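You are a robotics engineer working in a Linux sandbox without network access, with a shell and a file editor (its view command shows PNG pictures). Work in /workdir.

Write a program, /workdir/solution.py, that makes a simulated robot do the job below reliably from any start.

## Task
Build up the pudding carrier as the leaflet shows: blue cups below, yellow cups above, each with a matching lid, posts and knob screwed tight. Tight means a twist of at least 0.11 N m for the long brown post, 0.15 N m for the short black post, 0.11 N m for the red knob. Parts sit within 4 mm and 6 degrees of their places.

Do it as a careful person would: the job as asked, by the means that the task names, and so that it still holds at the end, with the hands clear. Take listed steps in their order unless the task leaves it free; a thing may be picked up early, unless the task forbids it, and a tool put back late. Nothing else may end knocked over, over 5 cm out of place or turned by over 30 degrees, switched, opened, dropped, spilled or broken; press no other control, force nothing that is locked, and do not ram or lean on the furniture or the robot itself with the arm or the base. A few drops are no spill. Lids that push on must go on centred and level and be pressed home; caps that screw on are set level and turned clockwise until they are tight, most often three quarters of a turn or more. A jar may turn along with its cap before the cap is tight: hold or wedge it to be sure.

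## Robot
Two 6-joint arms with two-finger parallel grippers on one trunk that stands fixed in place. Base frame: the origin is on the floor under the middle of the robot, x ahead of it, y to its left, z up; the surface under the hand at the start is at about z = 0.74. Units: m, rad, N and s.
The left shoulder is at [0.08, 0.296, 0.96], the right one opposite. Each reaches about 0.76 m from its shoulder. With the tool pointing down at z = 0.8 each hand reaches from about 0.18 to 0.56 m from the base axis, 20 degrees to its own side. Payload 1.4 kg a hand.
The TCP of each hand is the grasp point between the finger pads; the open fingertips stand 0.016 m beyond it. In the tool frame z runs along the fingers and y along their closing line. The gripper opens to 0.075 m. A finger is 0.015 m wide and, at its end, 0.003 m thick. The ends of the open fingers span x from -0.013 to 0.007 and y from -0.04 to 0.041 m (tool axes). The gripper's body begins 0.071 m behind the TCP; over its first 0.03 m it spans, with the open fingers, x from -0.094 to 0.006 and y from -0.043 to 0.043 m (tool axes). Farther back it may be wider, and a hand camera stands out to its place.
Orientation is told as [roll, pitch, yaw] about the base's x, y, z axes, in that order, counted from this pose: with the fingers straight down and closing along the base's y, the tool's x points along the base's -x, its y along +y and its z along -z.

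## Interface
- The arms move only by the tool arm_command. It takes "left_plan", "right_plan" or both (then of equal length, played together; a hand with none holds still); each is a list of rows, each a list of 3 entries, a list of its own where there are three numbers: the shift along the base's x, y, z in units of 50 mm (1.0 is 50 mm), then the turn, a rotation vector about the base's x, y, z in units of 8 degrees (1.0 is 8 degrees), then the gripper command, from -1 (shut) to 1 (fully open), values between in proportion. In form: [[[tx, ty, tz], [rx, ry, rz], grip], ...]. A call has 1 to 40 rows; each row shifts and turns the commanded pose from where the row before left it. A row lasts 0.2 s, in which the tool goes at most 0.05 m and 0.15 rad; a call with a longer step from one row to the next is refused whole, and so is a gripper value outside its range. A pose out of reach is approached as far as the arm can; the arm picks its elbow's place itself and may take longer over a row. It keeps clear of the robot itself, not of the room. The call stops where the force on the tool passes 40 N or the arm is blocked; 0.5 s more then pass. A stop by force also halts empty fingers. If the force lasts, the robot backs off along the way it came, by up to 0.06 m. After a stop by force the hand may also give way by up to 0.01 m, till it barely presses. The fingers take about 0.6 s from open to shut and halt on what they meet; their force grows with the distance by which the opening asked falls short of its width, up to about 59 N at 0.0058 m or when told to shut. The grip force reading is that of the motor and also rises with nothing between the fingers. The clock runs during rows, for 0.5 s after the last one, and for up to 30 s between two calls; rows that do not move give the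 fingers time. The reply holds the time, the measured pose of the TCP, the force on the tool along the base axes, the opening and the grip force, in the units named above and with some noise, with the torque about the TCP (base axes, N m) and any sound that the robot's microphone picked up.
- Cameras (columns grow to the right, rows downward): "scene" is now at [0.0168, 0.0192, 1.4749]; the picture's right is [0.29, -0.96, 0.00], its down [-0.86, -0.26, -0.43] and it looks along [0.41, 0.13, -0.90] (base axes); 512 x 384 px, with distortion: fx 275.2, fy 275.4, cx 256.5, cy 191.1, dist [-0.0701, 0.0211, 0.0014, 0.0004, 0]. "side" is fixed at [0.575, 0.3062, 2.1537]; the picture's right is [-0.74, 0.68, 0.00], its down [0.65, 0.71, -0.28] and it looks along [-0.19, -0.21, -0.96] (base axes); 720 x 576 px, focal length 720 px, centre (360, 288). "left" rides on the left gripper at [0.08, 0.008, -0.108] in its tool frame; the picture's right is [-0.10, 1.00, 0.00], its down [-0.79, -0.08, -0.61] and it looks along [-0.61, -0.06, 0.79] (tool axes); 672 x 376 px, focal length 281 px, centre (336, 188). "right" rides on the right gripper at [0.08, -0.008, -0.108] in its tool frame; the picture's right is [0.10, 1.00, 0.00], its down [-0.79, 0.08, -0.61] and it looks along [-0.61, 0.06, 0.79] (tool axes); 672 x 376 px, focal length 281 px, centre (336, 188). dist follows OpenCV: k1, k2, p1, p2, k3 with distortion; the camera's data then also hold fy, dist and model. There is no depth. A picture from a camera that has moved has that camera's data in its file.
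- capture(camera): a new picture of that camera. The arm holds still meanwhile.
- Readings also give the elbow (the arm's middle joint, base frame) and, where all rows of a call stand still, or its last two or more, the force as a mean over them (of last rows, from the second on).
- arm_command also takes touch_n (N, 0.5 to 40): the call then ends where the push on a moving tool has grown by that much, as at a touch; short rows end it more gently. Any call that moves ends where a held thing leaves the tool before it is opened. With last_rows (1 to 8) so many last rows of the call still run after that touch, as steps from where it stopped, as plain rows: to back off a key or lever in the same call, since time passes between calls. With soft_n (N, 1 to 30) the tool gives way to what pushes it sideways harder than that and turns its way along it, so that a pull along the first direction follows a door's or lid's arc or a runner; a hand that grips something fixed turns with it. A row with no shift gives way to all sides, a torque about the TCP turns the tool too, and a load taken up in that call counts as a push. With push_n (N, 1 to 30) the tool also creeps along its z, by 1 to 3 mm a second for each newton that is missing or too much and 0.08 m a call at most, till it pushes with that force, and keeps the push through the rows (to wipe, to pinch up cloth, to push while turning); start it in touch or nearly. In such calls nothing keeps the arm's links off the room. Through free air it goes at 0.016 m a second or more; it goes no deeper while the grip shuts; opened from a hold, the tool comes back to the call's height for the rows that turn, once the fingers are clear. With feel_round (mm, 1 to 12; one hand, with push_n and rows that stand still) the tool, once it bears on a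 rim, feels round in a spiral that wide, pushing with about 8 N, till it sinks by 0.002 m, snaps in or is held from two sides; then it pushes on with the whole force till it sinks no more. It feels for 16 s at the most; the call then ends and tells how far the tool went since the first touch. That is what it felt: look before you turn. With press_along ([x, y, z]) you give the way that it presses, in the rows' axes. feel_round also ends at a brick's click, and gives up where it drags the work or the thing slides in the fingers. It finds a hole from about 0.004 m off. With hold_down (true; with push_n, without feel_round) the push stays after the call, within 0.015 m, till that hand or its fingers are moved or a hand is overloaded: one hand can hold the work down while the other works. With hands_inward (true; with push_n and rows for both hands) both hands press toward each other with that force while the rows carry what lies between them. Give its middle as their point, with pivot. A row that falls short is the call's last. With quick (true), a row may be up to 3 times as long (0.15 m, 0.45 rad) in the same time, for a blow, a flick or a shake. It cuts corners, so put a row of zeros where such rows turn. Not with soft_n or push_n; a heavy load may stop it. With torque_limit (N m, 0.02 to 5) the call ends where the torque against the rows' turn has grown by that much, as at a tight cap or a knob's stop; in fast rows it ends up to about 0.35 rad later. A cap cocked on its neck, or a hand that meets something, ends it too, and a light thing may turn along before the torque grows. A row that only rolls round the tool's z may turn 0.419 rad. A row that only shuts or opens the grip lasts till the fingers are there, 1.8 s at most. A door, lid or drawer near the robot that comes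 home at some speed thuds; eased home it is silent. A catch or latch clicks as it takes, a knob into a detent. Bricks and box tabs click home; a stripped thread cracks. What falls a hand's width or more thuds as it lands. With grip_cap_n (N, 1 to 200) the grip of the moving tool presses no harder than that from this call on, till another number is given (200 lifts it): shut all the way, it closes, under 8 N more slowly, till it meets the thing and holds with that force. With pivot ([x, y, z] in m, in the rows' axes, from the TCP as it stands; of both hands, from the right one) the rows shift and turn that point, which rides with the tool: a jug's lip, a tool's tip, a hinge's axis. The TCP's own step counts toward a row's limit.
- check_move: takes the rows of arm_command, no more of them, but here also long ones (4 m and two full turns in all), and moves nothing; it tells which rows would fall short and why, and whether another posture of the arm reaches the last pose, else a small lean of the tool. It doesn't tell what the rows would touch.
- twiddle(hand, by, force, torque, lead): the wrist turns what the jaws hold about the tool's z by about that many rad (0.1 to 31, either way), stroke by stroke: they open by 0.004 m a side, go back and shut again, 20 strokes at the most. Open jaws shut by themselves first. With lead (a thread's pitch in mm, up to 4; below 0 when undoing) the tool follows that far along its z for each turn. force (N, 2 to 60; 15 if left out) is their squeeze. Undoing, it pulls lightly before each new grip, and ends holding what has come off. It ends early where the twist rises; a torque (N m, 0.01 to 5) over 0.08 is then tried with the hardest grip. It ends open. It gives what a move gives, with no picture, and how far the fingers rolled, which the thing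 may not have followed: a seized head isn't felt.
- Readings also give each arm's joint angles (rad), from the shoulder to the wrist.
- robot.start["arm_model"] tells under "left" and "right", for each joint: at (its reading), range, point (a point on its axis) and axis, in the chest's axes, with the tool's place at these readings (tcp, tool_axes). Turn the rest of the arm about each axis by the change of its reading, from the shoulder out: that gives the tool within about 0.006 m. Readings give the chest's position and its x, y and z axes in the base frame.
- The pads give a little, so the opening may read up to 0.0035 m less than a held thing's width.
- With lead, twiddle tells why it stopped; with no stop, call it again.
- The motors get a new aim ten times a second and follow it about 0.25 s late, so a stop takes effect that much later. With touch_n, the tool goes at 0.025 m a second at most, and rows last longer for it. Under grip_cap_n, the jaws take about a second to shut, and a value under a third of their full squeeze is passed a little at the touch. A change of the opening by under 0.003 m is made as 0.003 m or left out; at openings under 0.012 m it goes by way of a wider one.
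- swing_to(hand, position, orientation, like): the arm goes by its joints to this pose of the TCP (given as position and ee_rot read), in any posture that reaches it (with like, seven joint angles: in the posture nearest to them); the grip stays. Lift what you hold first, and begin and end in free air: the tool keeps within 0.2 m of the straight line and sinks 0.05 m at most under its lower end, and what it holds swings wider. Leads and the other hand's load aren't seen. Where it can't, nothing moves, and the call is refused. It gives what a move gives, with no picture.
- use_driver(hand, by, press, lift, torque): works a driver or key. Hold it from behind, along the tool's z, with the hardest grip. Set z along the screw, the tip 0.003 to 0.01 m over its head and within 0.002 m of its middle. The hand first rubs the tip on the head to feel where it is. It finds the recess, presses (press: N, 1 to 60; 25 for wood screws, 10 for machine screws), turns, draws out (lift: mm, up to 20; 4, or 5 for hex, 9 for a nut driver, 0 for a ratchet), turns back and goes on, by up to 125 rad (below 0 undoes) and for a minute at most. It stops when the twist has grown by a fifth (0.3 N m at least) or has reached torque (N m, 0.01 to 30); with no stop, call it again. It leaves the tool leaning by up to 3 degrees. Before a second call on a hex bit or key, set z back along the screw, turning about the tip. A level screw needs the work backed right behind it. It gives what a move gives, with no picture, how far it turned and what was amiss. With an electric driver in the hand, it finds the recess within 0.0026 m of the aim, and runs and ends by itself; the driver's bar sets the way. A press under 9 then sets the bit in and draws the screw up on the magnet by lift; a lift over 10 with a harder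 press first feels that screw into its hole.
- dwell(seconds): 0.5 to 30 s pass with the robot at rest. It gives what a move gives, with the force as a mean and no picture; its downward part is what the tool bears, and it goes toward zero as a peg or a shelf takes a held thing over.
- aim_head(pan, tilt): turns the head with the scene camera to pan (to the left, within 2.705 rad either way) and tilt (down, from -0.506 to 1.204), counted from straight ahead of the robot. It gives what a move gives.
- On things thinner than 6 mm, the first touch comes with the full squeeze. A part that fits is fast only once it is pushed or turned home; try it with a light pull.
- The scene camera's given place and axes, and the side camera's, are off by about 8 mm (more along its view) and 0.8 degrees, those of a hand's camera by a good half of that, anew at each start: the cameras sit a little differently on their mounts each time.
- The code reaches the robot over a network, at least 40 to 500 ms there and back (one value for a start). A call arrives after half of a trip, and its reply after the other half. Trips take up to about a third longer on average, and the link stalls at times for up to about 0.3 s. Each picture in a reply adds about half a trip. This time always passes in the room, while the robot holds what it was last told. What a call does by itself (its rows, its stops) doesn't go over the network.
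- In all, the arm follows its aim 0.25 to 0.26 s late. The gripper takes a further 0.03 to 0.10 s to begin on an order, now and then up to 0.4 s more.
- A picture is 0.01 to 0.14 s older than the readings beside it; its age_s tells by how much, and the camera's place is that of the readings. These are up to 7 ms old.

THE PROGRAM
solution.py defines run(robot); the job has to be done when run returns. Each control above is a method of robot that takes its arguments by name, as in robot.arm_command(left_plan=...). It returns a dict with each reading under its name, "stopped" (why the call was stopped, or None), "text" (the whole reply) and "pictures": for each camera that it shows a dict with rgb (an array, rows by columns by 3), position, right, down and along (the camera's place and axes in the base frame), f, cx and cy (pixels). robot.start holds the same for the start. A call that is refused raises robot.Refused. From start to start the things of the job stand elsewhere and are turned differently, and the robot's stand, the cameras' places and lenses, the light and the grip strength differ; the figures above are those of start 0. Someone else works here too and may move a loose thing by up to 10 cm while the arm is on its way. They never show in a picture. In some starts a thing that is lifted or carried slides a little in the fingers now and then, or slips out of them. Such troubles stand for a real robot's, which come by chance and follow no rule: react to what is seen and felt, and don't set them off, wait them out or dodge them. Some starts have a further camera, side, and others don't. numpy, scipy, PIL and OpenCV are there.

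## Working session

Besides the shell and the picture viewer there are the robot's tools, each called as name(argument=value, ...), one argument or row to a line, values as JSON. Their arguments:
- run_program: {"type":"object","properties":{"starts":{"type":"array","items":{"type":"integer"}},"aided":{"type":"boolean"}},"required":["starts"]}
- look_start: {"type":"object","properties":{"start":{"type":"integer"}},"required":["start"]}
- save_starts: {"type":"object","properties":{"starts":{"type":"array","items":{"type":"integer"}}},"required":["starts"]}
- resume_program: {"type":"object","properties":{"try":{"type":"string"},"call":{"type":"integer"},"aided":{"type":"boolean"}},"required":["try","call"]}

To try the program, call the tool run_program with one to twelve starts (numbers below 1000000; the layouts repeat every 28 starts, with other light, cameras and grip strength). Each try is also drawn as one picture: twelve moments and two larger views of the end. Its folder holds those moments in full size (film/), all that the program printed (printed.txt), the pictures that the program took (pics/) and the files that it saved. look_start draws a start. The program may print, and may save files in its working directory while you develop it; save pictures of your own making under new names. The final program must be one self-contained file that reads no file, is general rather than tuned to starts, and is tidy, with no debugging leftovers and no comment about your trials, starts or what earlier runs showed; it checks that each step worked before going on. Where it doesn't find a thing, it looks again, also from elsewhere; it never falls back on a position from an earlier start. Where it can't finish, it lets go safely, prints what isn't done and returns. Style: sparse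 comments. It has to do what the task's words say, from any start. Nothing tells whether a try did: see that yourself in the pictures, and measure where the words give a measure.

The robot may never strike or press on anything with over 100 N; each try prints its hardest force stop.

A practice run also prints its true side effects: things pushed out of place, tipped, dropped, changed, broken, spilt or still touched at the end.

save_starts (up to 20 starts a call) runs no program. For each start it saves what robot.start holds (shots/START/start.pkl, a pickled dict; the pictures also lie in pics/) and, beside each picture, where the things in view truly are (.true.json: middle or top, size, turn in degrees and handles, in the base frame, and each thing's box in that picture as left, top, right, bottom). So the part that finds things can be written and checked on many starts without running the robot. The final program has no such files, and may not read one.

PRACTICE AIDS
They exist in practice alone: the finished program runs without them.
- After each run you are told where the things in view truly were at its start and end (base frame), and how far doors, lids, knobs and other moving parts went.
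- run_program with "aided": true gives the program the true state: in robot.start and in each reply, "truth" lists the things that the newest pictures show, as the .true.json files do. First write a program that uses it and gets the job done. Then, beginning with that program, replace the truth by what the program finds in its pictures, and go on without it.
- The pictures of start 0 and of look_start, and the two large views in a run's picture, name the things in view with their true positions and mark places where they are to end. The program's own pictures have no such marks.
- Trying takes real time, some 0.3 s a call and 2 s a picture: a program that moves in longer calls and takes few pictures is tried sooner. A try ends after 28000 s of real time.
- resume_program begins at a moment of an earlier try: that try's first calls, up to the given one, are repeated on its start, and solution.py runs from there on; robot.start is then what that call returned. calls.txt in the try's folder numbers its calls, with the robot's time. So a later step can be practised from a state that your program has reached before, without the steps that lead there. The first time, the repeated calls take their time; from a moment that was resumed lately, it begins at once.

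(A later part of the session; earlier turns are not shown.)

run_program(
  starts=[0,1,10,14,25,2,22,5],
  aided=true,
)

```text
start 0: the program ran to its end; ended at 1402 s after 751 calls; force stops 0; side effects: none; picture: runs/022_start0/film.png
truly, at the start (base frame, m): upper tier middle [0.457, -0.136, 0.764], turned -91.0 degrees; blue pudding cup middle [0.459, 0.25, 0.775], turned -90.0 degrees; blue cup lid middle [0.34, 0.452, 0.767], turned -143.0 degrees; blue pudding cup middle [0.359, 0.337, 0.775], turned -90.0 degrees; blue cup lid middle [0.529, 0.104, 0.763], turned 137.0 degrees; blue pudding cup middle [0.227, 0.008, 0.775], turned 8.0 degrees; blue cup lid middle [0.252, -0.07, 0.767], turned 91.0 degrees; yellow pudding cup middle [0.459, 0.337, 0.775], turned -90.0 degrees; yellow cup lid middle [0.249, 0.265, 0.767], turned -151.0 degrees; yellow pudding cup middle [0.475, 0.437, 0.775], turned 58.0 degrees; yellow cup lid middle [0.23, 0.449, 0.767], turned 139.0 degrees; yellow pudding cup middle [0.35, 0.259, 0.775], turned -56.0 degrees; yellow cup lid middle [0.28, -0.268, 0.767], turned 152.0 degrees; long brown post middle [0.236, 0.167, 0.767], turned 9.0 degrees; short black post middle [0.319, -0.168, 0.766], turned 94.0 degrees; red knob middle [0.334, -0.027, 0.767], turned 175.0 degrees
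truly, at the end (base frame, m): upper tier middle [0.38, 0.102, 0.849], turned -91.0 degrees; blue pudding cup middle [0.326, 0.104, 0.788], turned 134.0 degrees; blue cup lid middle [0.409, 0.148, 0.816], turned -164.0 degrees; blue pudding cup middle [0.409, 0.148, 0.788], turned -106.0 degrees; blue cup lid middle [0.325, 0.105, 0.816], turned 8.0 degrees; blue pudding cup middle [0.407, 0.055, 0.788], turned -23.0 degrees; blue cup lid middle [0.407, 0.055, 0.816], turned 63.0 degrees; yellow pudding cup middle [0.327, 0.103, 0.863], turned -121.0 degrees; yellow cup lid middle [0.408, 0.148, 0.891], turned -112.0 degrees; yellow pudding cup middle [0.407, 0.054, 0.863], turned -64.0 degrees; yellow cup lid middle [0.407, 0.054, 0.891], turned 163.0 degrees; yellow pudding cup middle [0.407, 0.148, 0.863], turned -81.0 degrees; yellow cup lid middle [0.327, 0.104, 0.891], turned 116.0 degrees; long brown post middle [0.38, 0.102, 0.819], turned 126.0 degrees; short black post middle [0.38, 0.102, 0.897], turned 179.0 degrees; red knob middle [0.38, 0.102, 0.936], turned 131.0 degrees
The pudding carrier is built.

start 1: the program ran to its end; ended at 1996 s after 1060 calls; force stops 0; side effects: none; picture: runs/022_start1/film.png
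truly, at the start (base frame, m): upper tier middle [0.576, -0.191, 0.764], turned 158.0 degrees; blue pudding cup middle [0.667, 0.029, 0.775], turned 176.0 degrees; blue cup lid middle [0.53, 0.404, 0.767], turned -47.0 degrees; blue pudding cup middle [0.494, 0.298, 0.775], turned 155.0 degrees; blue cup lid middle [0.409, 0.2, 0.767], turned -90.0 degrees; blue pudding cup middle [0.354, 0.022, 0.775], turned 38.0 degrees; blue cup lid middle [0.409, -0.187, 0.767], turned -90.0 degrees; yellow pudding cup middle [0.633, 0.338, 0.775], turned 178.0 degrees; yellow cup lid middle [0.409, 0.287, 0.767], turned -90.0 degrees; yellow pudding cup middle [0.664, 0.447, 0.769], turned 158.0 degrees; yellow cup lid middle [0.594, 0.212, 0.767], turned -81.0 degrees; yellow pudding cup middle [0.687, 0.236, 0.769], turned 135.0 degrees; yellow cup lid middle [0.355, -0.277, 0.767], turned -68.0 degrees; long brown post middle [0.686, 0.122, 0.753], turned 0.0 degrees; short black post middle [0.352, 0.11, 0.766], turned -13.0 degrees; red knob middle [0.426, -0.248, 0.767], turned 87.0 degrees
truly, at the end (base frame, m): upper tier middle [0.529, 0.05, 0.849], turned 151.0 degrees; blue pudding cup middle [0.476, 0.051, 0.788], turned 171.0 degrees; blue cup lid middle [0.556, 0.003, 0.816], turned -42.0 degrees; blue pudding cup middle [0.556, 0.002, 0.788], turned -115.0 degrees; blue cup lid middle [0.556, 0.097, 0.816], turned -170.0 degrees; blue pudding cup middle [0.557, 0.097, 0.788], turned 85.0 degrees; blue cup lid middle [0.476, 0.053, 0.816], turned 25.0 degrees; yellow pudding cup middle [0.555, 0.097, 0.863], turned 153.0 degrees; yellow cup lid middle [0.556, 0.005, 0.891], turned -44.0 degrees; yellow pudding cup middle [0.556, 0.005, 0.863], turned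 105.0 degrees; yellow cup lid middle [0.474, 0.051, 0.891], turned -96.0 degrees; yellow pudding cup middle [0.475, 0.051, 0.863], turned 109.0 degrees; yellow cup lid middle [0.554, 0.098, 0.891], turned -87.0 degrees; long brown post middle [0.529, 0.05, 0.819], turned 89.0 degrees; short black post middle [0.529, 0.05, 0.897], turned 108.0 degrees; red knob middle [0.529, 0.05, 0.936], turned -170.0 degrees
Setback: no long post is to be seen
Setback: the long post can't be gripped where it lies
Setback: the long post can't be gripped where it lies
Not done: the blue lid is not in its place

start 10: the program ran to its end; ended at 1856 s after 798 calls; force stops 0; side effects: carrier knob is still touched; picture: runs/022_start10/film.png
truly, at the start (base frame, m): upper tier middle [0.421, -0.29, 0.764], turned -179.0 degrees; blue pudding cup middle [0.492, 0.151, 0.775], turned 103.0 degrees; blue cup lid middle [0.413, 0.353, 0.767], turned -92.0 degrees; blue pudding cup middle [0.316, 0.339, 0.775], turned -39.0 degrees; blue cup lid middle [0.363, 0.228, 0.767], turned -98.0 degrees; blue pudding cup middle [0.284, -0.14, 0.775], turned 50.0 degrees; blue cup lid middle [0.259, -0.237, 0.767], turned -90.0 degrees; yellow pudding cup middle [0.254, 0.137, 0.775], turned -106.0 degrees; yellow cup lid middle [0.204, 0.023, 0.767], turned -139.0 degrees; yellow pudding cup middle [0.507, 0.368, 0.775], turned -116.0 degrees; yellow cup lid middle [0.188, 0.332, 0.762], turned 83.0 degrees; yellow pudding cup middle [0.359, 0.15, 0.775], turned -90.0 degrees; yellow cup lid middle [0.242, -0.365, 0.767], turned 174.0 degrees; long brown post middle [0.402, -0.126, 0.767], turned 22.0 degrees; short black post middle [0.214, -0.052, 0.766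], turned 151.0 degrees; red knob middle [0.177, -0.152, 0.756], turned 113.0 degrees
truly, at the end (base frame, m): upper tier middle [0.38, 0.002, 0.849], turned 151.0 degrees; blue pudding cup middle [0.405, -0.044, 0.788], turned 177.0 degrees; blue cup lid middle [0.408, 0.048, 0.816], turned -128.0 degrees; blue pudding cup middle [0.325, 0.004, 0.788], turned -175.0 degrees; blue cup lid middle [0.405, -0.044, 0.816], turned 136.0 degrees; blue pudding cup middle [0.407, 0.048, 0.788], turned 34.0 degrees; blue cup lid middle [0.325, 0.005, 0.816], turned -32.0 degrees; yellow pudding cup middle [0.325, 0.001, 0.863], turned -160.0 degrees; yellow cup lid middle [0.406, 0.048, 0.891], turned 27.0 degrees; yellow pudding cup middle [0.408, -0.044, 0.863], turned 154.0 degrees; yellow cup lid middle [0.325, 0.001, 0.891], turned -83.0 degrees; yellow pudding cup middle [0.405, 0.049, 0.863], turned 165.0 degrees; yellow cup lid middle [0.407, -0.045, 0.891], turned -52.0 degrees; long brown post middle [0.38, 0.002, 0.819], turned -85.0 degrees; short black post middle [0.38, 0.002, 0.897], turned 95.0 degrees; red knob middle [0.163, -0.113, 0.757], turned -50.0 degrees
Setback: the left arm stopped: left hand out of reach, approached as far as the arm can
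Setback: the left arm stopped: left hand out of reach, approached as far as the arm can
Setback: the knob doesn't sit in its place
Setback: the right arm stopped: stopped in row 2 (right hand): the held thing left the tool; the commanded pose is now the measured one
Setback: the knob can't be gripped where it lies
Setback: the knob can't be gripped where it lies
Setback: the left arm stopped: left hand out of reach, approached as far as the arm can
Setback: no free way for the left arm
Setback: no free way for the left arm
Setback: no free way for the left arm
Setback: no free way for the left arm
Setback: no free way for the left arm
Setback: no free way for the left arm
Setback: no free way for the left arm
Setback: no free way for the left arm
Setback: no free way for the left arm
Setback: no free way for the left arm
Setback: no free way for the left arm
Setback: no free way for the left arm
Not done: the knob is not in its place

start 14: the program ran to its end; ended at 1723 s after 910 calls; force stops 0; side effects: none; picture: runs/022_start14/film.png
truly, at the start (base frame, m): upper tier middle [0.519, -0.185, 0.764], turned -90.0 degrees; blue pudding cup middle [0.532, 0.191, 0.775], turned 1.0 degrees; blue cup lid middle [0.484, 0.396, 0.767], turned 32.0 degrees; blue pudding cup middle [0.459, 0.287, 0.775], turned -90.0 degrees; blue cup lid middle [0.325, 0.216, 0.767], turned 175.0 degrees; blue pudding cup middle [0.313, -0.11, 0.775], turned -152.0 degrees; blue cup lid middle [0.301, -0.023, 0.767], turned 25.0 degrees; yellow pudding cup middle [0.533, 0.29, 0.775], turned -104.0 degrees; yellow cup lid middle [0.359, 0.287, 0.767], turned -90.0 degrees; yellow pudding cup middle [0.637, 0.382, 0.769], turned -61.0 degrees; yellow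 cup lid middle [0.365, 0.423, 0.767], turned 41.0 degrees; yellow pudding cup middle [0.434, 0.198, 0.775], turned 176.0 degrees; yellow cup lid middle [0.46, -0.339, 0.763], turned 25.0 degrees; long brown post middle [0.339, 0.11, 0.806], turned -90.0 degrees; short black post middle [0.339, 0.05, 0.792], turned -90.0 degrees; red knob middle [0.351, -0.395, 0.753], turned -118.0 degrees
truly, at the end (base frame, m): upper tier middle [0.477, 0.053, 0.849], turned -94.0 degrees; blue pudding cup middle [0.423, 0.055, 0.788], turned 168.0 degrees; blue cup lid middle [0.503, 0.005, 0.816], turned 75.0 degrees; blue pudding cup middle [0.504, 0.004, 0.788], turned -80.0 degrees; blue cup lid middle [0.423, 0.055, 0.816], turned 115.0 degrees; blue pudding cup middle [0.505, 0.099, 0.788], turned -124.0 degrees; blue cup lid middle [0.505, 0.099, 0.816], turned 90.0 degrees; yellow pudding cup middle [0.508, 0.099, 0.863], turned -62.0 degrees; yellow cup lid middle [0.508, 0.098, 0.891], turned -83.0 degrees; yellow pudding cup middle [0.425, 0.056, 0.863], turned -105.0 degrees; yellow cup lid middle [0.502, 0.004, 0.891], turned 87.0 degrees; yellow pudding cup middle [0.501, 0.004, 0.863], turned -158.0 degrees; yellow cup lid middle [0.426, 0.057, 0.891], turned 173.0 degrees; long brown post middle [0.478, 0.053, 0.819], turned 157.0 degrees; short black post middle [0.478, 0.053, 0.897], turned -170.0 degrees; red knob middle [0.478, 0.053, 0.936], turned -131.0 degrees
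Setback: the yellow cup doesn't sit in its place
Setback: the knob can't be set down as it is held
Setback: the knob can't be set down as it is held
Setback: the knob can't be set down as it is held
Setback: the knob can't be set down as it is held
Setback: the knob can't be set down as it is held
Not done: the blue lid is not in its place

start 25: the program ran to its end; ended at 1683 s after 756 calls; force stops 0; side effects: none; picture: runs/022_start25/film.png
truly, at the start (base frame, m): upper tier middle [0.427, -0.218, 0.764], turned -116.0 degrees; blue pudding cup middle [0.508, 0.141, 0.775], turned -172.0 degrees; blue cup lid middle [0.337, 0.352, 0.767], turned -105.0 degrees; blue pudding cup middle [0.561, 0.006, 0.767], turned 92.0 degrees; blue cup lid middle [0.259, 0.15, 0.767], turned -90.0 degrees; blue pudding cup middle [0.24, -0.397, 0.769], turned -127.0 degrees; blue cup lid middle [0.259, -0.237, 0.767], turned -90.0 degrees; yellow pudding cup middle [0.503, 0.221, 0.775], turned 179.0 degrees; yellow cup lid middle [0.259, 0.237, 0.767], turned -90.0 degrees; yellow pudding cup middle [0.466, 0.351, 0.775], turned -58.0 degrees; yellow cup lid middle [0.238, 0.365, 0.767], turned 76.0 degrees; yellow pudding cup middle [0.181, -0.132, 0.769], turned -2.0 degrees; yellow cup lid middle [0.368, -0.391, 0.762], turned -11.0 degrees; long brown post middle [0.235, 0.085, 0.767], turned -90.0 degrees; short black post middle [0.239, 0.0, 0.792], turned -90.0 degrees; red knob middle [0.202, -0.049, 0.767], turned -105.0 degrees
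truly, at the end (base frame, m): upper tier middle [0.38, 0.001, 0.849], turned 148.0 degrees; blue pudding cup middle [0.408, 0.047, 0.788], turned 135.0 degrees; blue cup lid middle [0.405, -0.047, 0.816], turned -73.0 degrees; blue pudding cup middle [0.325, 0.004, 0.788], turned -135.0 degrees; blue cup lid middle [0.407, 0.046, 0.816], turned -128.0 degrees; blue pudding cup middle [0.406, -0.046, 0.788], turned -88.0 degrees; blue cup lid middle [0.325, 0.004, 0.816], turned -32.0 degrees; yellow pudding cup middle [0.406, -0.047, 0.863], turned 101.0 degrees; yellow cup lid middle [0.409, 0.045, 0.891], turned -37.0 degrees; yellow pudding cup middle [0.408, 0.046, 0.863], turned -125.0 degrees; yellow cup lid middle [0.405, -0.047, 0.891], turned 88.0 degrees; yellow pudding cup middle [0.328, 0.002, 0.863], turned 158.0 degrees; yellow cup lid middle [0.329, 0.002, 0.891], turned 126.0 degrees; long brown post middle [0.38, 0.001, 0.819], turned -160.0 degrees; short black post middle [0.38, 0.001, 0.897], turned -156.0 degrees; red knob middle [0.38, 0.001, 0.936], turned -129.0 degrees
The pudding carrier is built.

start 2: the program ran to its end; ended at 2732 s after 1846 calls; force stops 0; side effects: carrier yellow cup1 on the floor; picture: runs/022_start2/film.png
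truly, at the start (base frame, m): upper tier middle [0.589, -0.258, 0.764], turned 13.0 degrees; blue pudding cup middle [0.712, 0.03, 0.767], turned 88.0 degrees; blue cup lid middle [0.501, 0.393, 0.762], turned 13.0 degrees; blue pudding cup middle [0.517, 0.238, 0.775], turned 83.0 degrees; blue cup lid middle [0.361, 0.13, 0.767], turned 64.0 degrees; blue pudding cup middle [0.383, -0.16, 0.775], turned 67.0 degrees; blue cup lid middle [0.376, -0.246, 0.767], turned 93.0 degrees; yellow pudding cup middle [0.629, 0.237, 0.775], turned 99.0 degrees; yellow cup lid middle [0.409, 0.237, 0.767], turned -90.0 degrees; yellow pudding cup middle [0.603, 0.342, 0.775], turned -59.0 degrees; yellow cup lid middle [0.338, 0.323, 0.762], turned -160.0 degrees; yellow pudding cup middle [0.46, 0.144, 0.775], turned 2.0 degrees; yellow cup lid middle [0.35, -0.377, 0.767], turned -149.0 degrees; long brown post middle [0.389, 0.06, 0.806], turned -90.0 degrees; short black post middle [0.405, -0.029, 0.766], turned -22.0 degrees; red knob middle [0.372, -0.086, 0.767], turned 0.0 degrees
truly, at the end (base frame, m): upper tier middle [0.529, 0.0, 0.85], turned 31.0 degrees; blue pudding cup middle [0.475, 0.002, 0.788], turned 158.0 degrees; blue cup lid middle [0.475, 0.003, 0.816], turned -106.0 degrees; blue pudding cup middle [0.556, 0.046, 0.788], turned 74.0 degrees; blue cup lid middle [0.555, -0.047, 0.816], turned 63.0 degrees; blue pudding cup middle [0.554, -0.046, 0.788], turned 133.0 degrees; yellow pudding cup middle [0.556, -0.047, 0.862], turned 79.0 degrees; yellow cup lid middle [0.409, 0.237, 0.767], turned -90.0 degrees; yellow pudding cup middle [1.092, -0.016, 0.028], turned -28.0 degrees; yellow cup lid middle [0.336, 0.323, 0.761], turned -162.0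 degrees; yellow pudding cup middle [0.554, 0.048, 0.862], turned -23.0 degrees; yellow cup lid middle [0.35, -0.377, 0.767], turned -149.0 degrees; long brown post middle [0.529, 0.001, 0.819], turned -170.0 degrees; short black post middle [0.429, 0.332, 0.766], turned 131.0 degrees; red knob middle [0.372, -0.086, 0.767], turned 0.0 degrees
truly, parts that move: red gift box left inner wall turns from 90 (shut) to 0 (open) degrees: 0 at the start, 0 to 0 on the way, 0 at the end
Setback: the left arm stopped: stopped in row 6 (left hand): the held thing left the tool; the commanded pose is now the measured one
Setback: the left arm stopped: stopped in row 12 (left hand): the held thing left the tool; the commanded pose is now the measured one
Setback: no yellow cup is to be seen
Setback: no yellow cup is to be seen
Setback: no yellow cup is to be seen
Setback: no yellow cup is to be seen
Setback: no yellow cup is to be seen
Setback: no yellow cup is to be seen
Setback: no yellow cup is to be seen
Setback: no yellow cup is to be seen
Setback: no yellow cup is to be seen
Setback: no yellow cup is to be seen
Setback: no yellow cup is to be seen
Setback: no yellow cup is to be seen
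Setback: no yellow cup is to be seen
Setback: no yellow cup is to be seen
Setback: no yellow cup is to be seen
Setback: no yellow cup is to be seen
Setback: no yellow cup is to be seen
Setback: no yellow cup is to be seen
Setback: no yellow cup is to be seen
Setback: no yellow cup is to be seen
Setback: no yellow cup is to be seen
Setback: no yellow cup is to be seen
Setback: no yellow cup is to be seen
Not done: the blue lid is not in its place; the yellow cup is not in its place; the yellow lid is not in its place; the yellow lid is not in its place; the yellow lid is not in its place; the short post is not in its place; the knob is not in its place

start 22: the program ran to its end; ended at 1830 s after 844 calls; force stops 0; side effects: none; picture: runs/022_start22/film.png
truly, at the start (base frame, m): upper tier middle [0.569, -0.335, 0.764], turned -90.0 degrees; blue pudding cup middle [0.567, 0.058, 0.775], turned 54.0 degrees; blue cup lid middle [0.495, 0.221, 0.767], turned 119.0 degrees; blue pudding cup middle [0.384, -0.071, 0.775], turned 57.0 degrees; blue cup lid middle [0.424, 0.044, 0.767], turned 125.0 degrees; blue pudding cup middle [0.409, -0.25, 0.775], turned -90.0 degrees; blue cup lid middle [0.375, -0.411, 0.767], turned 29.0 degrees; yellow pudding cup middle [0.609, 0.137, 0.775], turned -90.0 degrees; yellow cup lid middle [0.393, 0.187, 0.767], turned -34.0 degrees; yellow pudding cup middle [0.685, 0.232, 0.769], turned 76.0 degrees; yellow cup lid middle [0.386, 0.291, 0.762], turned -81.0 degrees; yellow pudding cup middle [0.71, -0.047, 0.767], turned -92.0 degrees; yellow cup lid middle [0.412, -0.492, 0.762], turned 82.0 degrees; long brown post middle [0.457, -0.315, 0.767], turned -11.0 degrees; short black post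 middle [0.495, 0.024, 0.766], turned -30.0 degrees; red knob middle [0.4, -0.185, 0.767], turned 137.0 degrees
truly, at the end (base frame, m): upper tier middle [0.529, -0.1, 0.849], turned -93.0 degrees; blue pudding cup middle [0.475, -0.101, 0.788], turned 83.0 degrees; blue cup lid middle [0.555, -0.146, 0.816], turned 95.0 degrees; blue pudding cup middle [0.556, -0.055, 0.788], turned -29.0 degrees; blue cup lid middle [0.475, -0.102, 0.816], turned 66.0 degrees; blue pudding cup middle [0.554, -0.147, 0.788], turned 145.0 degrees; blue cup lid middle [0.556, -0.054, 0.816], turned 169.0 degrees; yellow pudding cup middle [0.552, -0.147, 0.863], turned -59.0 degrees; yellow cup lid middle [0.558, -0.055, 0.891], turned -59.0 degrees; yellow pudding cup middle [0.476, -0.1, 0.863], turned 33.0 degrees; yellow cup lid middle [0.475, -0.099, 0.891], turned 140.0 degrees; yellow pudding cup middle [0.557, -0.055, 0.863], turned -95.0 degrees; yellow cup lid middle [0.552, -0.147, 0.891], turned -171.0 degrees; long brown post middle [0.529, -0.1, 0.819], turned 151.0 degrees; short black post middle [0.529, -0.1, 0.897], turned -164.0 degrees; red knob middle [0.529, -0.1, 0.936], turned 69.0 degrees
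Not done: the blue lid is not in its place; the blue lid is not in its place

start 5: the program ran to its end; ended at 1678 s after 884 calls; force stops 0; side effects: none; picture: runs/022_start5/film.png
truly, at the start (base frame, m): upper tier middle [0.569, -0.235, 0.764], turned -90.0 degrees; blue pudding cup middle [0.636, 0.144, 0.775], turned -86.0 degrees; blue cup lid middle [0.511, 0.371, 0.767], turned 144.0 degrees; blue pudding cup middle [0.507, 0.252, 0.775], turned -120.0 degrees; blue cup lid middle [0.409, 0.15, 0.767], turned -90.0 degrees; blue pudding cup middle [0.409, -0.15, 0.775], turned -90.0 degrees; blue cup lid middle [0.362, -0.256, 0.767], turned 3.0 degrees; yellow pudding cup middle [0.589, 0.235, 0.775], turned -99.0 degrees; yellow cup lid middle [0.362, 0.241, 0.767], turned -56.0 degrees; yellow pudding cup middle [0.657, 0.341, 0.775], turned -21.0 degrees; yellow cup lid middle [0.353, 0.332, 0.767], turned 62.0 degrees; yellow pudding cup middle [0.509, 0.15, 0.775], turned -90.0 degrees; yellow cup lid middle [0.466, -0.379, 0.767], turned 120.0 degrees; long brown post middle [0.32, 0.058, 0.753], turned 174.0 degrees; short black post middle [0.694, 0.077, 0.758], turned 56.0 degrees; red knob middle [0.379, -0.078, 0.767], turned 90.0 degrees
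truly, at the end (base frame, m): upper tier middle [0.524, 0.004, 0.849], turned -91.0 degrees; blue pudding cup middle [0.472, 0.005, 0.788], turned -97.0 degrees; blue cup lid middle [0.472, 0.005, 0.816], turned -177.0 degrees; blue pudding cup middle [0.551, 0.05, 0.788], turned 178.0 degrees; blue cup lid middle [0.551, 0.051, 0.816], turned 169.0 degrees; blue pudding cup middle [0.55, -0.043, 0.788], turned -78.0 degrees; blue cup lid middle [0.551, -0.042, 0.816], turned 110.0 degrees; yellow pudding cup middle [0.55, -0.043, 0.863], turned -151.0 degrees; yellow cup lid middle [0.472, 0.004, 0.891], turned -31.0 degrees; yellow pudding cup middle [0.472, 0.005, 0.863], turned -57.0 degrees; yellow cup lid middle [0.55, 0.05, 0.891], turned 67.0 degrees; yellow pudding cup middle [0.55, 0.05, 0.863], turned -56.0 degrees; yellow cup lid middle [0.549, -0.043, 0.891], turned -121.0 degrees; long brown post middle [0.524, 0.004, 0.819], turned 99.0 degrees; short black post middle [0.524, 0.004, 0.897], turned 8.0 degrees; red knob middle [0.524, 0.004, 0.936], turned 144.0 degrees
Setback: the tier doesn't sit in its place
Setback: the tier doesn't sit in its place
Setback: the right arm stopped: right hand out of reach, approached as far as the arm can
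The pudding carrier is built.
```

```bash
cd /workdir && grep -v "stroke\|checkpoint" runs/022_start2/dev.txt | cut -c1-220 | sed -n 1,140p
```

```text
32|62 stage blue cup [0.702 0.026 0.767]
32|62 take blue cup left [0.702 0.026 0.767] cost 9.55 tilt 87.28 tool 52.60 [ 0.468 -0.134  0.78 ]
39|103   closed 54.10 left [1.059 0.16  0.392]
41|104   in hand True 0.78 [  16.6   -0.5   -5.2 -224.8 -796.1  490.1] [ 0.8  0.9  1.  41.2 38.3  4.2]
43|109   in hand True 0.71 [  19.9   -0.    -3.4 -211.2 -761.1  495.9] [  1.7   1.6   1.2 101.8 106.7 139.6]
45|111   in hand True 0.67 [  19.5    0.3   -3.2 -171.8 -759.9  473. ] [  1.6   1.5   1.   89.7  99.2 116.6]
46|113   down [ 1.944 -1.479 -0.122]
50|117 stage short post [ 0.396 -0.032  0.765]
50|117 take short post left [ 0.396 -0.032  0.765] cost 7.13 tilt 90.72 tool 9.29 [0.392 0.299 0.768]
57|143   closed 20.90 left [-0.85  -0.191  0.068]
59|145   in hand True 0.83 [   54.6    -0.3    -0.3    -3.1 -1388.2     0.8] [  0.9   0.7   0.6   8.2  10.6 139.6]
61|150   in hand True 0.84 [   54.6    -0.3    -0.3    -3.3 -1389.5     0.4] [  0.8   0.6   0.5   6.8   7.8 139.5]
63|151   in hand True 0.83 [   54.5    -0.4    -0.2    -4.4 -1389.9     1. ] [  0.7   0.6   0.4   6.3   6.4 139.5]
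64|153   down [ 0.238  0.443 -0.898]
68|156 take long post left [0.379 0.054 0.805] cost 0.16 tilt 0.03 tool 29.97 [ 0.519 -0.006  0.767]
75|170   closed 24.00 left [-0.406 -0.541  0.895]
77|171   in hand True 0.74 [   27.5    -1.     50.5  1008.3 -2449.5  -291.2] [ 0.7  0.6  0.7 10.8 12.   8.1]
79|176   in hand True 0.72 [   27.5    -1.1    50.5  1007.7 -2448.2  -292.8] [0.6 0.5 0.6 8.6 9.6 8.1]
81|177   in hand True 0.71 [   27.5    -1.1    50.6  1007.3 -2447.   -293.2] [0.5 0.5 0.6 7.5 8.4 8.1]
87|183   over [ 0.37  -0.223 -0.501] [0.6 0.5 0.6 7.4 8.3 7.1] turn [ -0.6  -0.4 -80.4]
88|184   slid [ 1.  -0.   3.4] turn [ -0.1  -0.6 -80.1]
89|185   slid [ 1.4 -0.2  3.6] turn [ -0.2  -0.5 -80. ]
93|189   set long post True 0.79 [1.  2.7 0.3 0. ] [ 0.8 -0.6  2.7]
93|189 screw long post left 125.00 35.00
219|450 take blue cup right [ 0.373 -0.167  0.775] cost 0.30 tilt 0.02 tool 39.98 [ 0.546 -0.052  0.767]
228|467   closed 53.90 left [-1.795  0.293  0.138]
230|468   in hand True 0.81 [   18.9     0.1    21.3   320.4 -2407.7  -123.7] [0.9 0.7 0.6 9.6 7.4 8.4]
232|473   in hand True 0.74 [   19.2     0.2    20.9   322.  -2405.3  -123.9] [0.7 0.6 0.6 7.3 5.3 8.1]
234|475   in hand True 0.74 [   19.      0.2    21.1   321.2 -2405.   -124.2] [0.7 0.5 0.6 6.3 4.5 8.1]
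236|477   over [0.2 0.2 2.7]
237|478   down [-1.647 -0.313 -0.311]
241|482   set blue cup True 0.79 [ 1.9 -0.5  0.4  0. ] [-1.903 -0.372 -0.473]
241|482 take blue cup left [0.507 0.231 0.775] cost 0.28 tilt 0.21 tool 39.79 [0.545 0.04  0.767]
250|498   closed 53.90 left [-0.334 -1.245  0.102]
252|500   in hand True 0.74 [   14.8    -0.5    23.4 -1253.1 -2166.5   449.2] [ 0.6  0.8  0.5  8.9 10.7  7.8]
254|503   in hand True 0.71 [   14.9    -0.5    23.3 -1254.2 -2167.3   446.8] [0.5 0.6 0.5 6.9 8.2 7.8]
256|505   in hand True 0.76 [   14.8    -0.6    23.4 -1254.1 -2167.    446.4] [0.4 0.6 0.4 5.8 6.9 7.8]
257|507   over [-0.058 -0.054 -1.665]
258|508   down [ 0.886  0.015 -0.087]
262|512   set blue cup True 0.82 [ 1.5 -0.4  0.3  0. ] [ 0.049 -1.518 -0.425]
262|512 take blue cup right [ 0.455 -0.159  0.781] cost 0.30 tilt 80.17 tool 30.17 [ 0.465 -0.006  0.767]
270|526   closed 53.90 left [0.301 0.551 0.755]
272|528   in hand True 0.79 [   21.2    -0.3    18.2  -906.2 -2123.    406.1] [  0.7   0.6   0.6  12.1  13.8 109.5]
274|533   in hand True 0.73 [   21.3    -0.2    18.1  -924.9 -2116.4   416.7] [  0.6   0.6   0.5   9.8  10.2 108.1]
276|535   in hand True 0.79 [   21.4    -0.1    18.   -908.6 -2122.2   409.2] [  0.6   0.5   0.5   8.4   8.8 104.8]
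276|535   over [ 0.7 -0.3 -2.3]
277|538   down [ 0.513  0.788 -0.402]
281|542   set blue cup True 0.73 [ 0.5 -0.2  0.8  0. ] [-0.131  0.514 -0.185]
281|542 take blue lid left [ 0.362 -0.263  0.767] cost 0.85 tilt 0.01 tool 40.00 [0.545 0.041 0.803]
288|558 take blue lid left [ 0.366 -0.252  0.768] cost 0.78 tilt 0.18 tool 40.18 [0.545 0.041 0.803]
294|565   closed 15.20 left [-0.451 -1.545  0.571]
296|567   in hand True 0.60 [   13.4    -0.4    26.2 -1265.7 -2192.2   426.9] [ 0.6  1.   0.6 13.1 15.2  7.7]
298|572   in hand False 0.60 [   13.4    -0.4    26.2 -1265.8 -2192.1   426.9] [ 0.6  1.   0.6 13.1 15.2  7.7]
300|574   in hand True 0.59 [   13.3    -0.5    26.4 -1269.6 -2199.4   423. ] [ 0.5  0.9  0.6 10.1 11.5  7.7]
300|574   over [ 0.614 -0.308  0.303]
301|576   down [ 2.  -0.6  0.5]
305|581   set blue lid True 0.86 [1.4 0.4 1.1 0. ] [ 1.426 -0.213  0.361]
305|581 take blue lid right [0.35  0.124 0.767] cost 0.66 tilt 0.07 tool 29.93 [ 0.544 -0.052  0.803]
313|598   closed 15.00 left [ 1.091 -0.134  0.502]
315|600   in hand True 0.82 [   10.9    -0.     28.1   688.8 -2556.9  -198.6] [ 0.8  0.7  0.7 11.3 11.1  7.9]
317|604   in hand True 0.88 [   11.     -0.1    28.3   692.9 -2563.   -190. ] [0.7 0.5 0.6 8.2 8.1 7.9]
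319|606   in hand True 0.70 [   10.9    -0.     28.5   694.2 -2566.2  -188. ] [0.6 0.5 0.6 6.9 7.  7.9]
321|608   over [ 0.012 -0.346  1.478]
322|610   down [ 1.485 -0.425  0.711]
326|613   set blue lid True 0.88 [0.9 0.2 0.8 0. ] [ 0.747 -0.447  0.154]
326|613 take blue lid left [0.489 0.387 0.761] cost 0.55 tilt 33.37 tool 13.64 [ 0.465 -0.004  0.803]
334|627   closed 15.00 left [-0.646  1.277  0.072]
336|628   in hand True 0.87 [    6.5    -0.4    28.3   364.9 -2796.1   -71.3] [ 0.8  0.4  0.7 12.  15.2  7.5]
338|634   in hand True 0.88 [    6.8    -0.3    28.6   366.1 -2805.1   -64.8] [ 0.6  0.4  0.6  9.1 11.1  7.5]
340|635   in hand True 0.86 [    6.9    -0.3    28.8   367.  -2808.8   -62.9] [0.6 0.3 0.6 7.7 9.3 7.5]
342|638   over [-0.4  0.5  2.3]
343|639   down [-0.082  0.736  0.977]
347|642   set blue lid True 0.86 [1.1 0.3 1.2 0. ] [-0.385  1.072  0.29 ]
352|652 inspect [('long post', 0, 0, [0.1, -0.3, 0.1, 0.0]), ('blue cup', 0, 3, [1.5, -0.2, 0.0, 0.0]), ('blue cup', 0, 15, [0.9, -0.2, 0.1, 0.0]), ('blue cup', 1, 10, [1.9, -0.3, 0.2, 0.0]), ('blue lid', 0, 0, [1.0, 0.2
352|652 take tier right [ 0.58  -0.262  0.764] cost 0.66 tilt 0.09 tool 30.01 [ 0.519 -0.004  0.839]
359|661   closed 24.90 left [-0.296  0.346 -0.942]
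361|663   in hand True 0.68 [    9.8     0.1    23.2  1326.  -2302.5  -360.7] [0.4 0.5 0.6 3.1 3.6 5.3]
363|667   in hand True 0.67 [    9.8     0.2    23.1  1326.4 -2303.   -360.5] [0.4 0.5 0.5 2.5 3.  4.8]
365|669   in hand True 0.67 [    9.8     0.2    23.1  1326.6 -2303.   -360.8] [0.4 0.4 0.5 2.2 2.8 4.6]
367|671   over [-0.028  0.165  0.171] [0.5 0.7 0.6 2.1 2.6 3.6] turn [0.453 0.386 0.197]
368|673   slid [ 3.4  1.6 31.9] turn [ 0.842 -0.912  0.198]
370|674   in hand True 0.66 [    9.8     0.2    23.2  1325.7 -2302.1  -361.2] [0.4 0.4 0.5 2.1 2.7 4.5]
375|679   over [-0.05  -0.087 -1.651] [1.1 1.2 0.6 1.9 2.5 6.1] turn [-0.106  0.16   0.379]
376|681   slid [-0.2  0.3 19.3] turn [-0.278  0.02   0.15 ]
377|683   slid [ 0.526 -0.022 -0.029] turn [ 0.106 -0.124 -0.114]
381|687   set tier True 0.76 [ 0.3  0.3  0.3 -0.8] [ 0.289 -0.175  0.253]
381|687 take yellow cup left [0.45  0.139 0.775] cost 0.16 tilt 0.15 tool 29.91 [0.547 0.042 0.842]
389|702   closed 53.70 left [-0.725 -1.086  0.553]
391|703   in hand True 0.78 [   14.4    -0.1    24.7   338.6 -2587.5   -83.6] [0.7 0.5 0.5 9.4 6.3 7.9]
393|706   in hand True 0.74 [   14.3    -0.1    24.7   338.3 -2594.4   -87.3] [0.6 0.4 0.5 6.9 4.8 7.9]
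395|708   in hand True 0.79 [   14.2    -0.2    24.7   338.4 -2598.8   -88.5] [0.5 0.4 0.4 5.8 4.  7.9]
396|710   over [0.915 0.48  1.084]
397|711   down [ 1.073 -1.177  0.673]
401|715   set yellow cup True 0.79 [ 0.3 -0.4  0.5  0. ] [-0.172 -0.3   -0.369]
401|715 take yellow cup left [0.593 0.337 0.775] cost 0.27 tilt 0.38 tool 39.62 [ 0.546 -0.05   0.843]
408|726   closed 53.90 left [1.048 0.504 0.261]
410|727   in hand True 0.81 [   16.1    -0.7    24.    310.7 -2431.8  -130.9] [ 0.8  0.5  0.5 10.2  7.8  7.7]
411|731 SETBACK the left arm stopped: stopped in row 6 (left hand): the held thing left the tool; the commanded pose is now the measured one
419|738 take yellow cup left [0.633 0.294 0.782] cost 5.73 tilt 79.38 tool 24.73 [0.393 0.13  0.78 ]
428|759   closed 54.30 left [-0.36   0.927  0.867]
430|760   in hand True 0.77 [   27.6    -0.5    -1.2   174.7 -1393.9  -216.4] [ 0.9  0.7  0.5 20.8 26.8  2.1]
432|764   in hand True 0.71 [   27.7    -0.5    -1.3   174.7 -1393.7  -216.5] [ 0.7  0.5  0.4 16.3 21.2  2.1]
434|766   in hand True 0.67 [   27.8    -0.4    -1.3   175.9 -1394.4  -215.6] [ 0.7  0.5  0.4 14.4 18.3  2.1]
435|767   down [-0.604  0.075  0.512]
439|771 take yellow cup left [0.379 0.115 0.782] cost 0.34 tilt 87.70 tool 37.96 [ 0.546 -0.051  0.844]
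448|783   closed 54.10 left [-0.303 -0.067 -0.293]
450|784   in hand True 0.77 [   19.4    -0.5    19.9   597.9 -2211.1  -280. ] [ 0.7  0.5  0.5 13.  17.8  4.1]
451|789 SETBACK the left arm stopped: stopped in row 12 (left hand): the held thing left the tool; the commanded pose is now the measured one
460|803 inspect [('long post', 0, 21, [0.1, -0.2, 0.1, 0.0]), ('blue cup', 0, 22, [1.7, -0.3, 0.0, 0.0]), ('blue cup', 0, 46, [0.9, -0.2, 0.1, 0.0]), ('blue cup', 1, 41, [2.1, -0.3, 0.2, 0.0]), ('blue lid', 0, 22, [0.6, 
524|895 take yellow cup left [0.62  0.232 0.775] cost 0.27 tilt 0.11 tool 39.89 [ 0.547 -0.051  0.845]
532|907   closed 54.10 left [-1.323  1.279  0.49 ]
534|908   in hand True 0.82 [   16.2    -0.2    22.2  -319.2 -2426.7   124.2] [0.7 0.5 0.4 9.4 7.2 7.6]
536|912   in hand True 0.75 [   16.3    -0.2    22.2  -320.4 -2426.7   121.8] [0.6 0.4 0.3 7.3 5.2 7.5]
538|914   in hand True 0.78 [   16.3    -0.3    22.2  -320.8 -2426.7   121.3] [0.5 0.4 0.3 6.3 4.3 7.5]
539|915   over [-0.2  0.2 -2.8]
540|917   down [-1.182 -0.896 -0.662]
544|921   set yellow cup True 0.79 [ 0.9 -0.3  0.3  0. ] [-0.09  -0.876 -0.339]
601|1003 SETBACK no yellow cup is to be seen
657|1082 SETBACK no yellow cup is to be seen
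713|1160 SETBACK no yellow cup is to be seen
769|1239 SETBACK no yellow cup is to be seen
825|1316 SETBACK no yellow cup is to be seen
881|1394 SETBACK no yellow cup is to be seen
937|1472 SETBACK no yellow cup is to be seen
993|1550 SETBACK no yellow cup is to be seen
1049|1627 SETBACK no yellow cup is to be seen
1105|1702 SETBACK no yellow cup is to be seen
1161|1778 SETBACK no yellow cup is to be seen
1217|1854 SETBACK no yellow cup is to be seen
1273|1930 SETBACK no yellow cup is to be seen
1278|1940 inspect [('long post', 0, 23, [0.2, -0.2, 0.1, 0.0]), ('blue cup', 0, 411, [1.7, -0.3, 0.1, 0.0]), ('blue cup', 0, 435, [0.8, -0.2, 0.1, 0.0]), ('blue cup', 1, 430, [2.1, -0.3, 0.2, 0.0]), ('blue lid', 0, 411, 
1280|1944   again blue lid False 0.63 [1.6 0.3 0.2 0. ]
1282|1947   again blue lid False 0.63 [1.6 0.3 0.2 0. ]
1284|1948   again blue lid False 0.63 [1.6 0.3 0.2 0. ]
1342|2031 SETBACK no yellow cup is to be seen
1398|2109 SETBACK no yellow cup is to be seen
1454|2187 SETBACK no yellow cup is to be seen
1510|2264 SETBACK no yellow cup is to be seen
1566|2342 SETBACK no yellow cup is to be seen
1622|2421 SETBACK no yellow cup is to be seen
```

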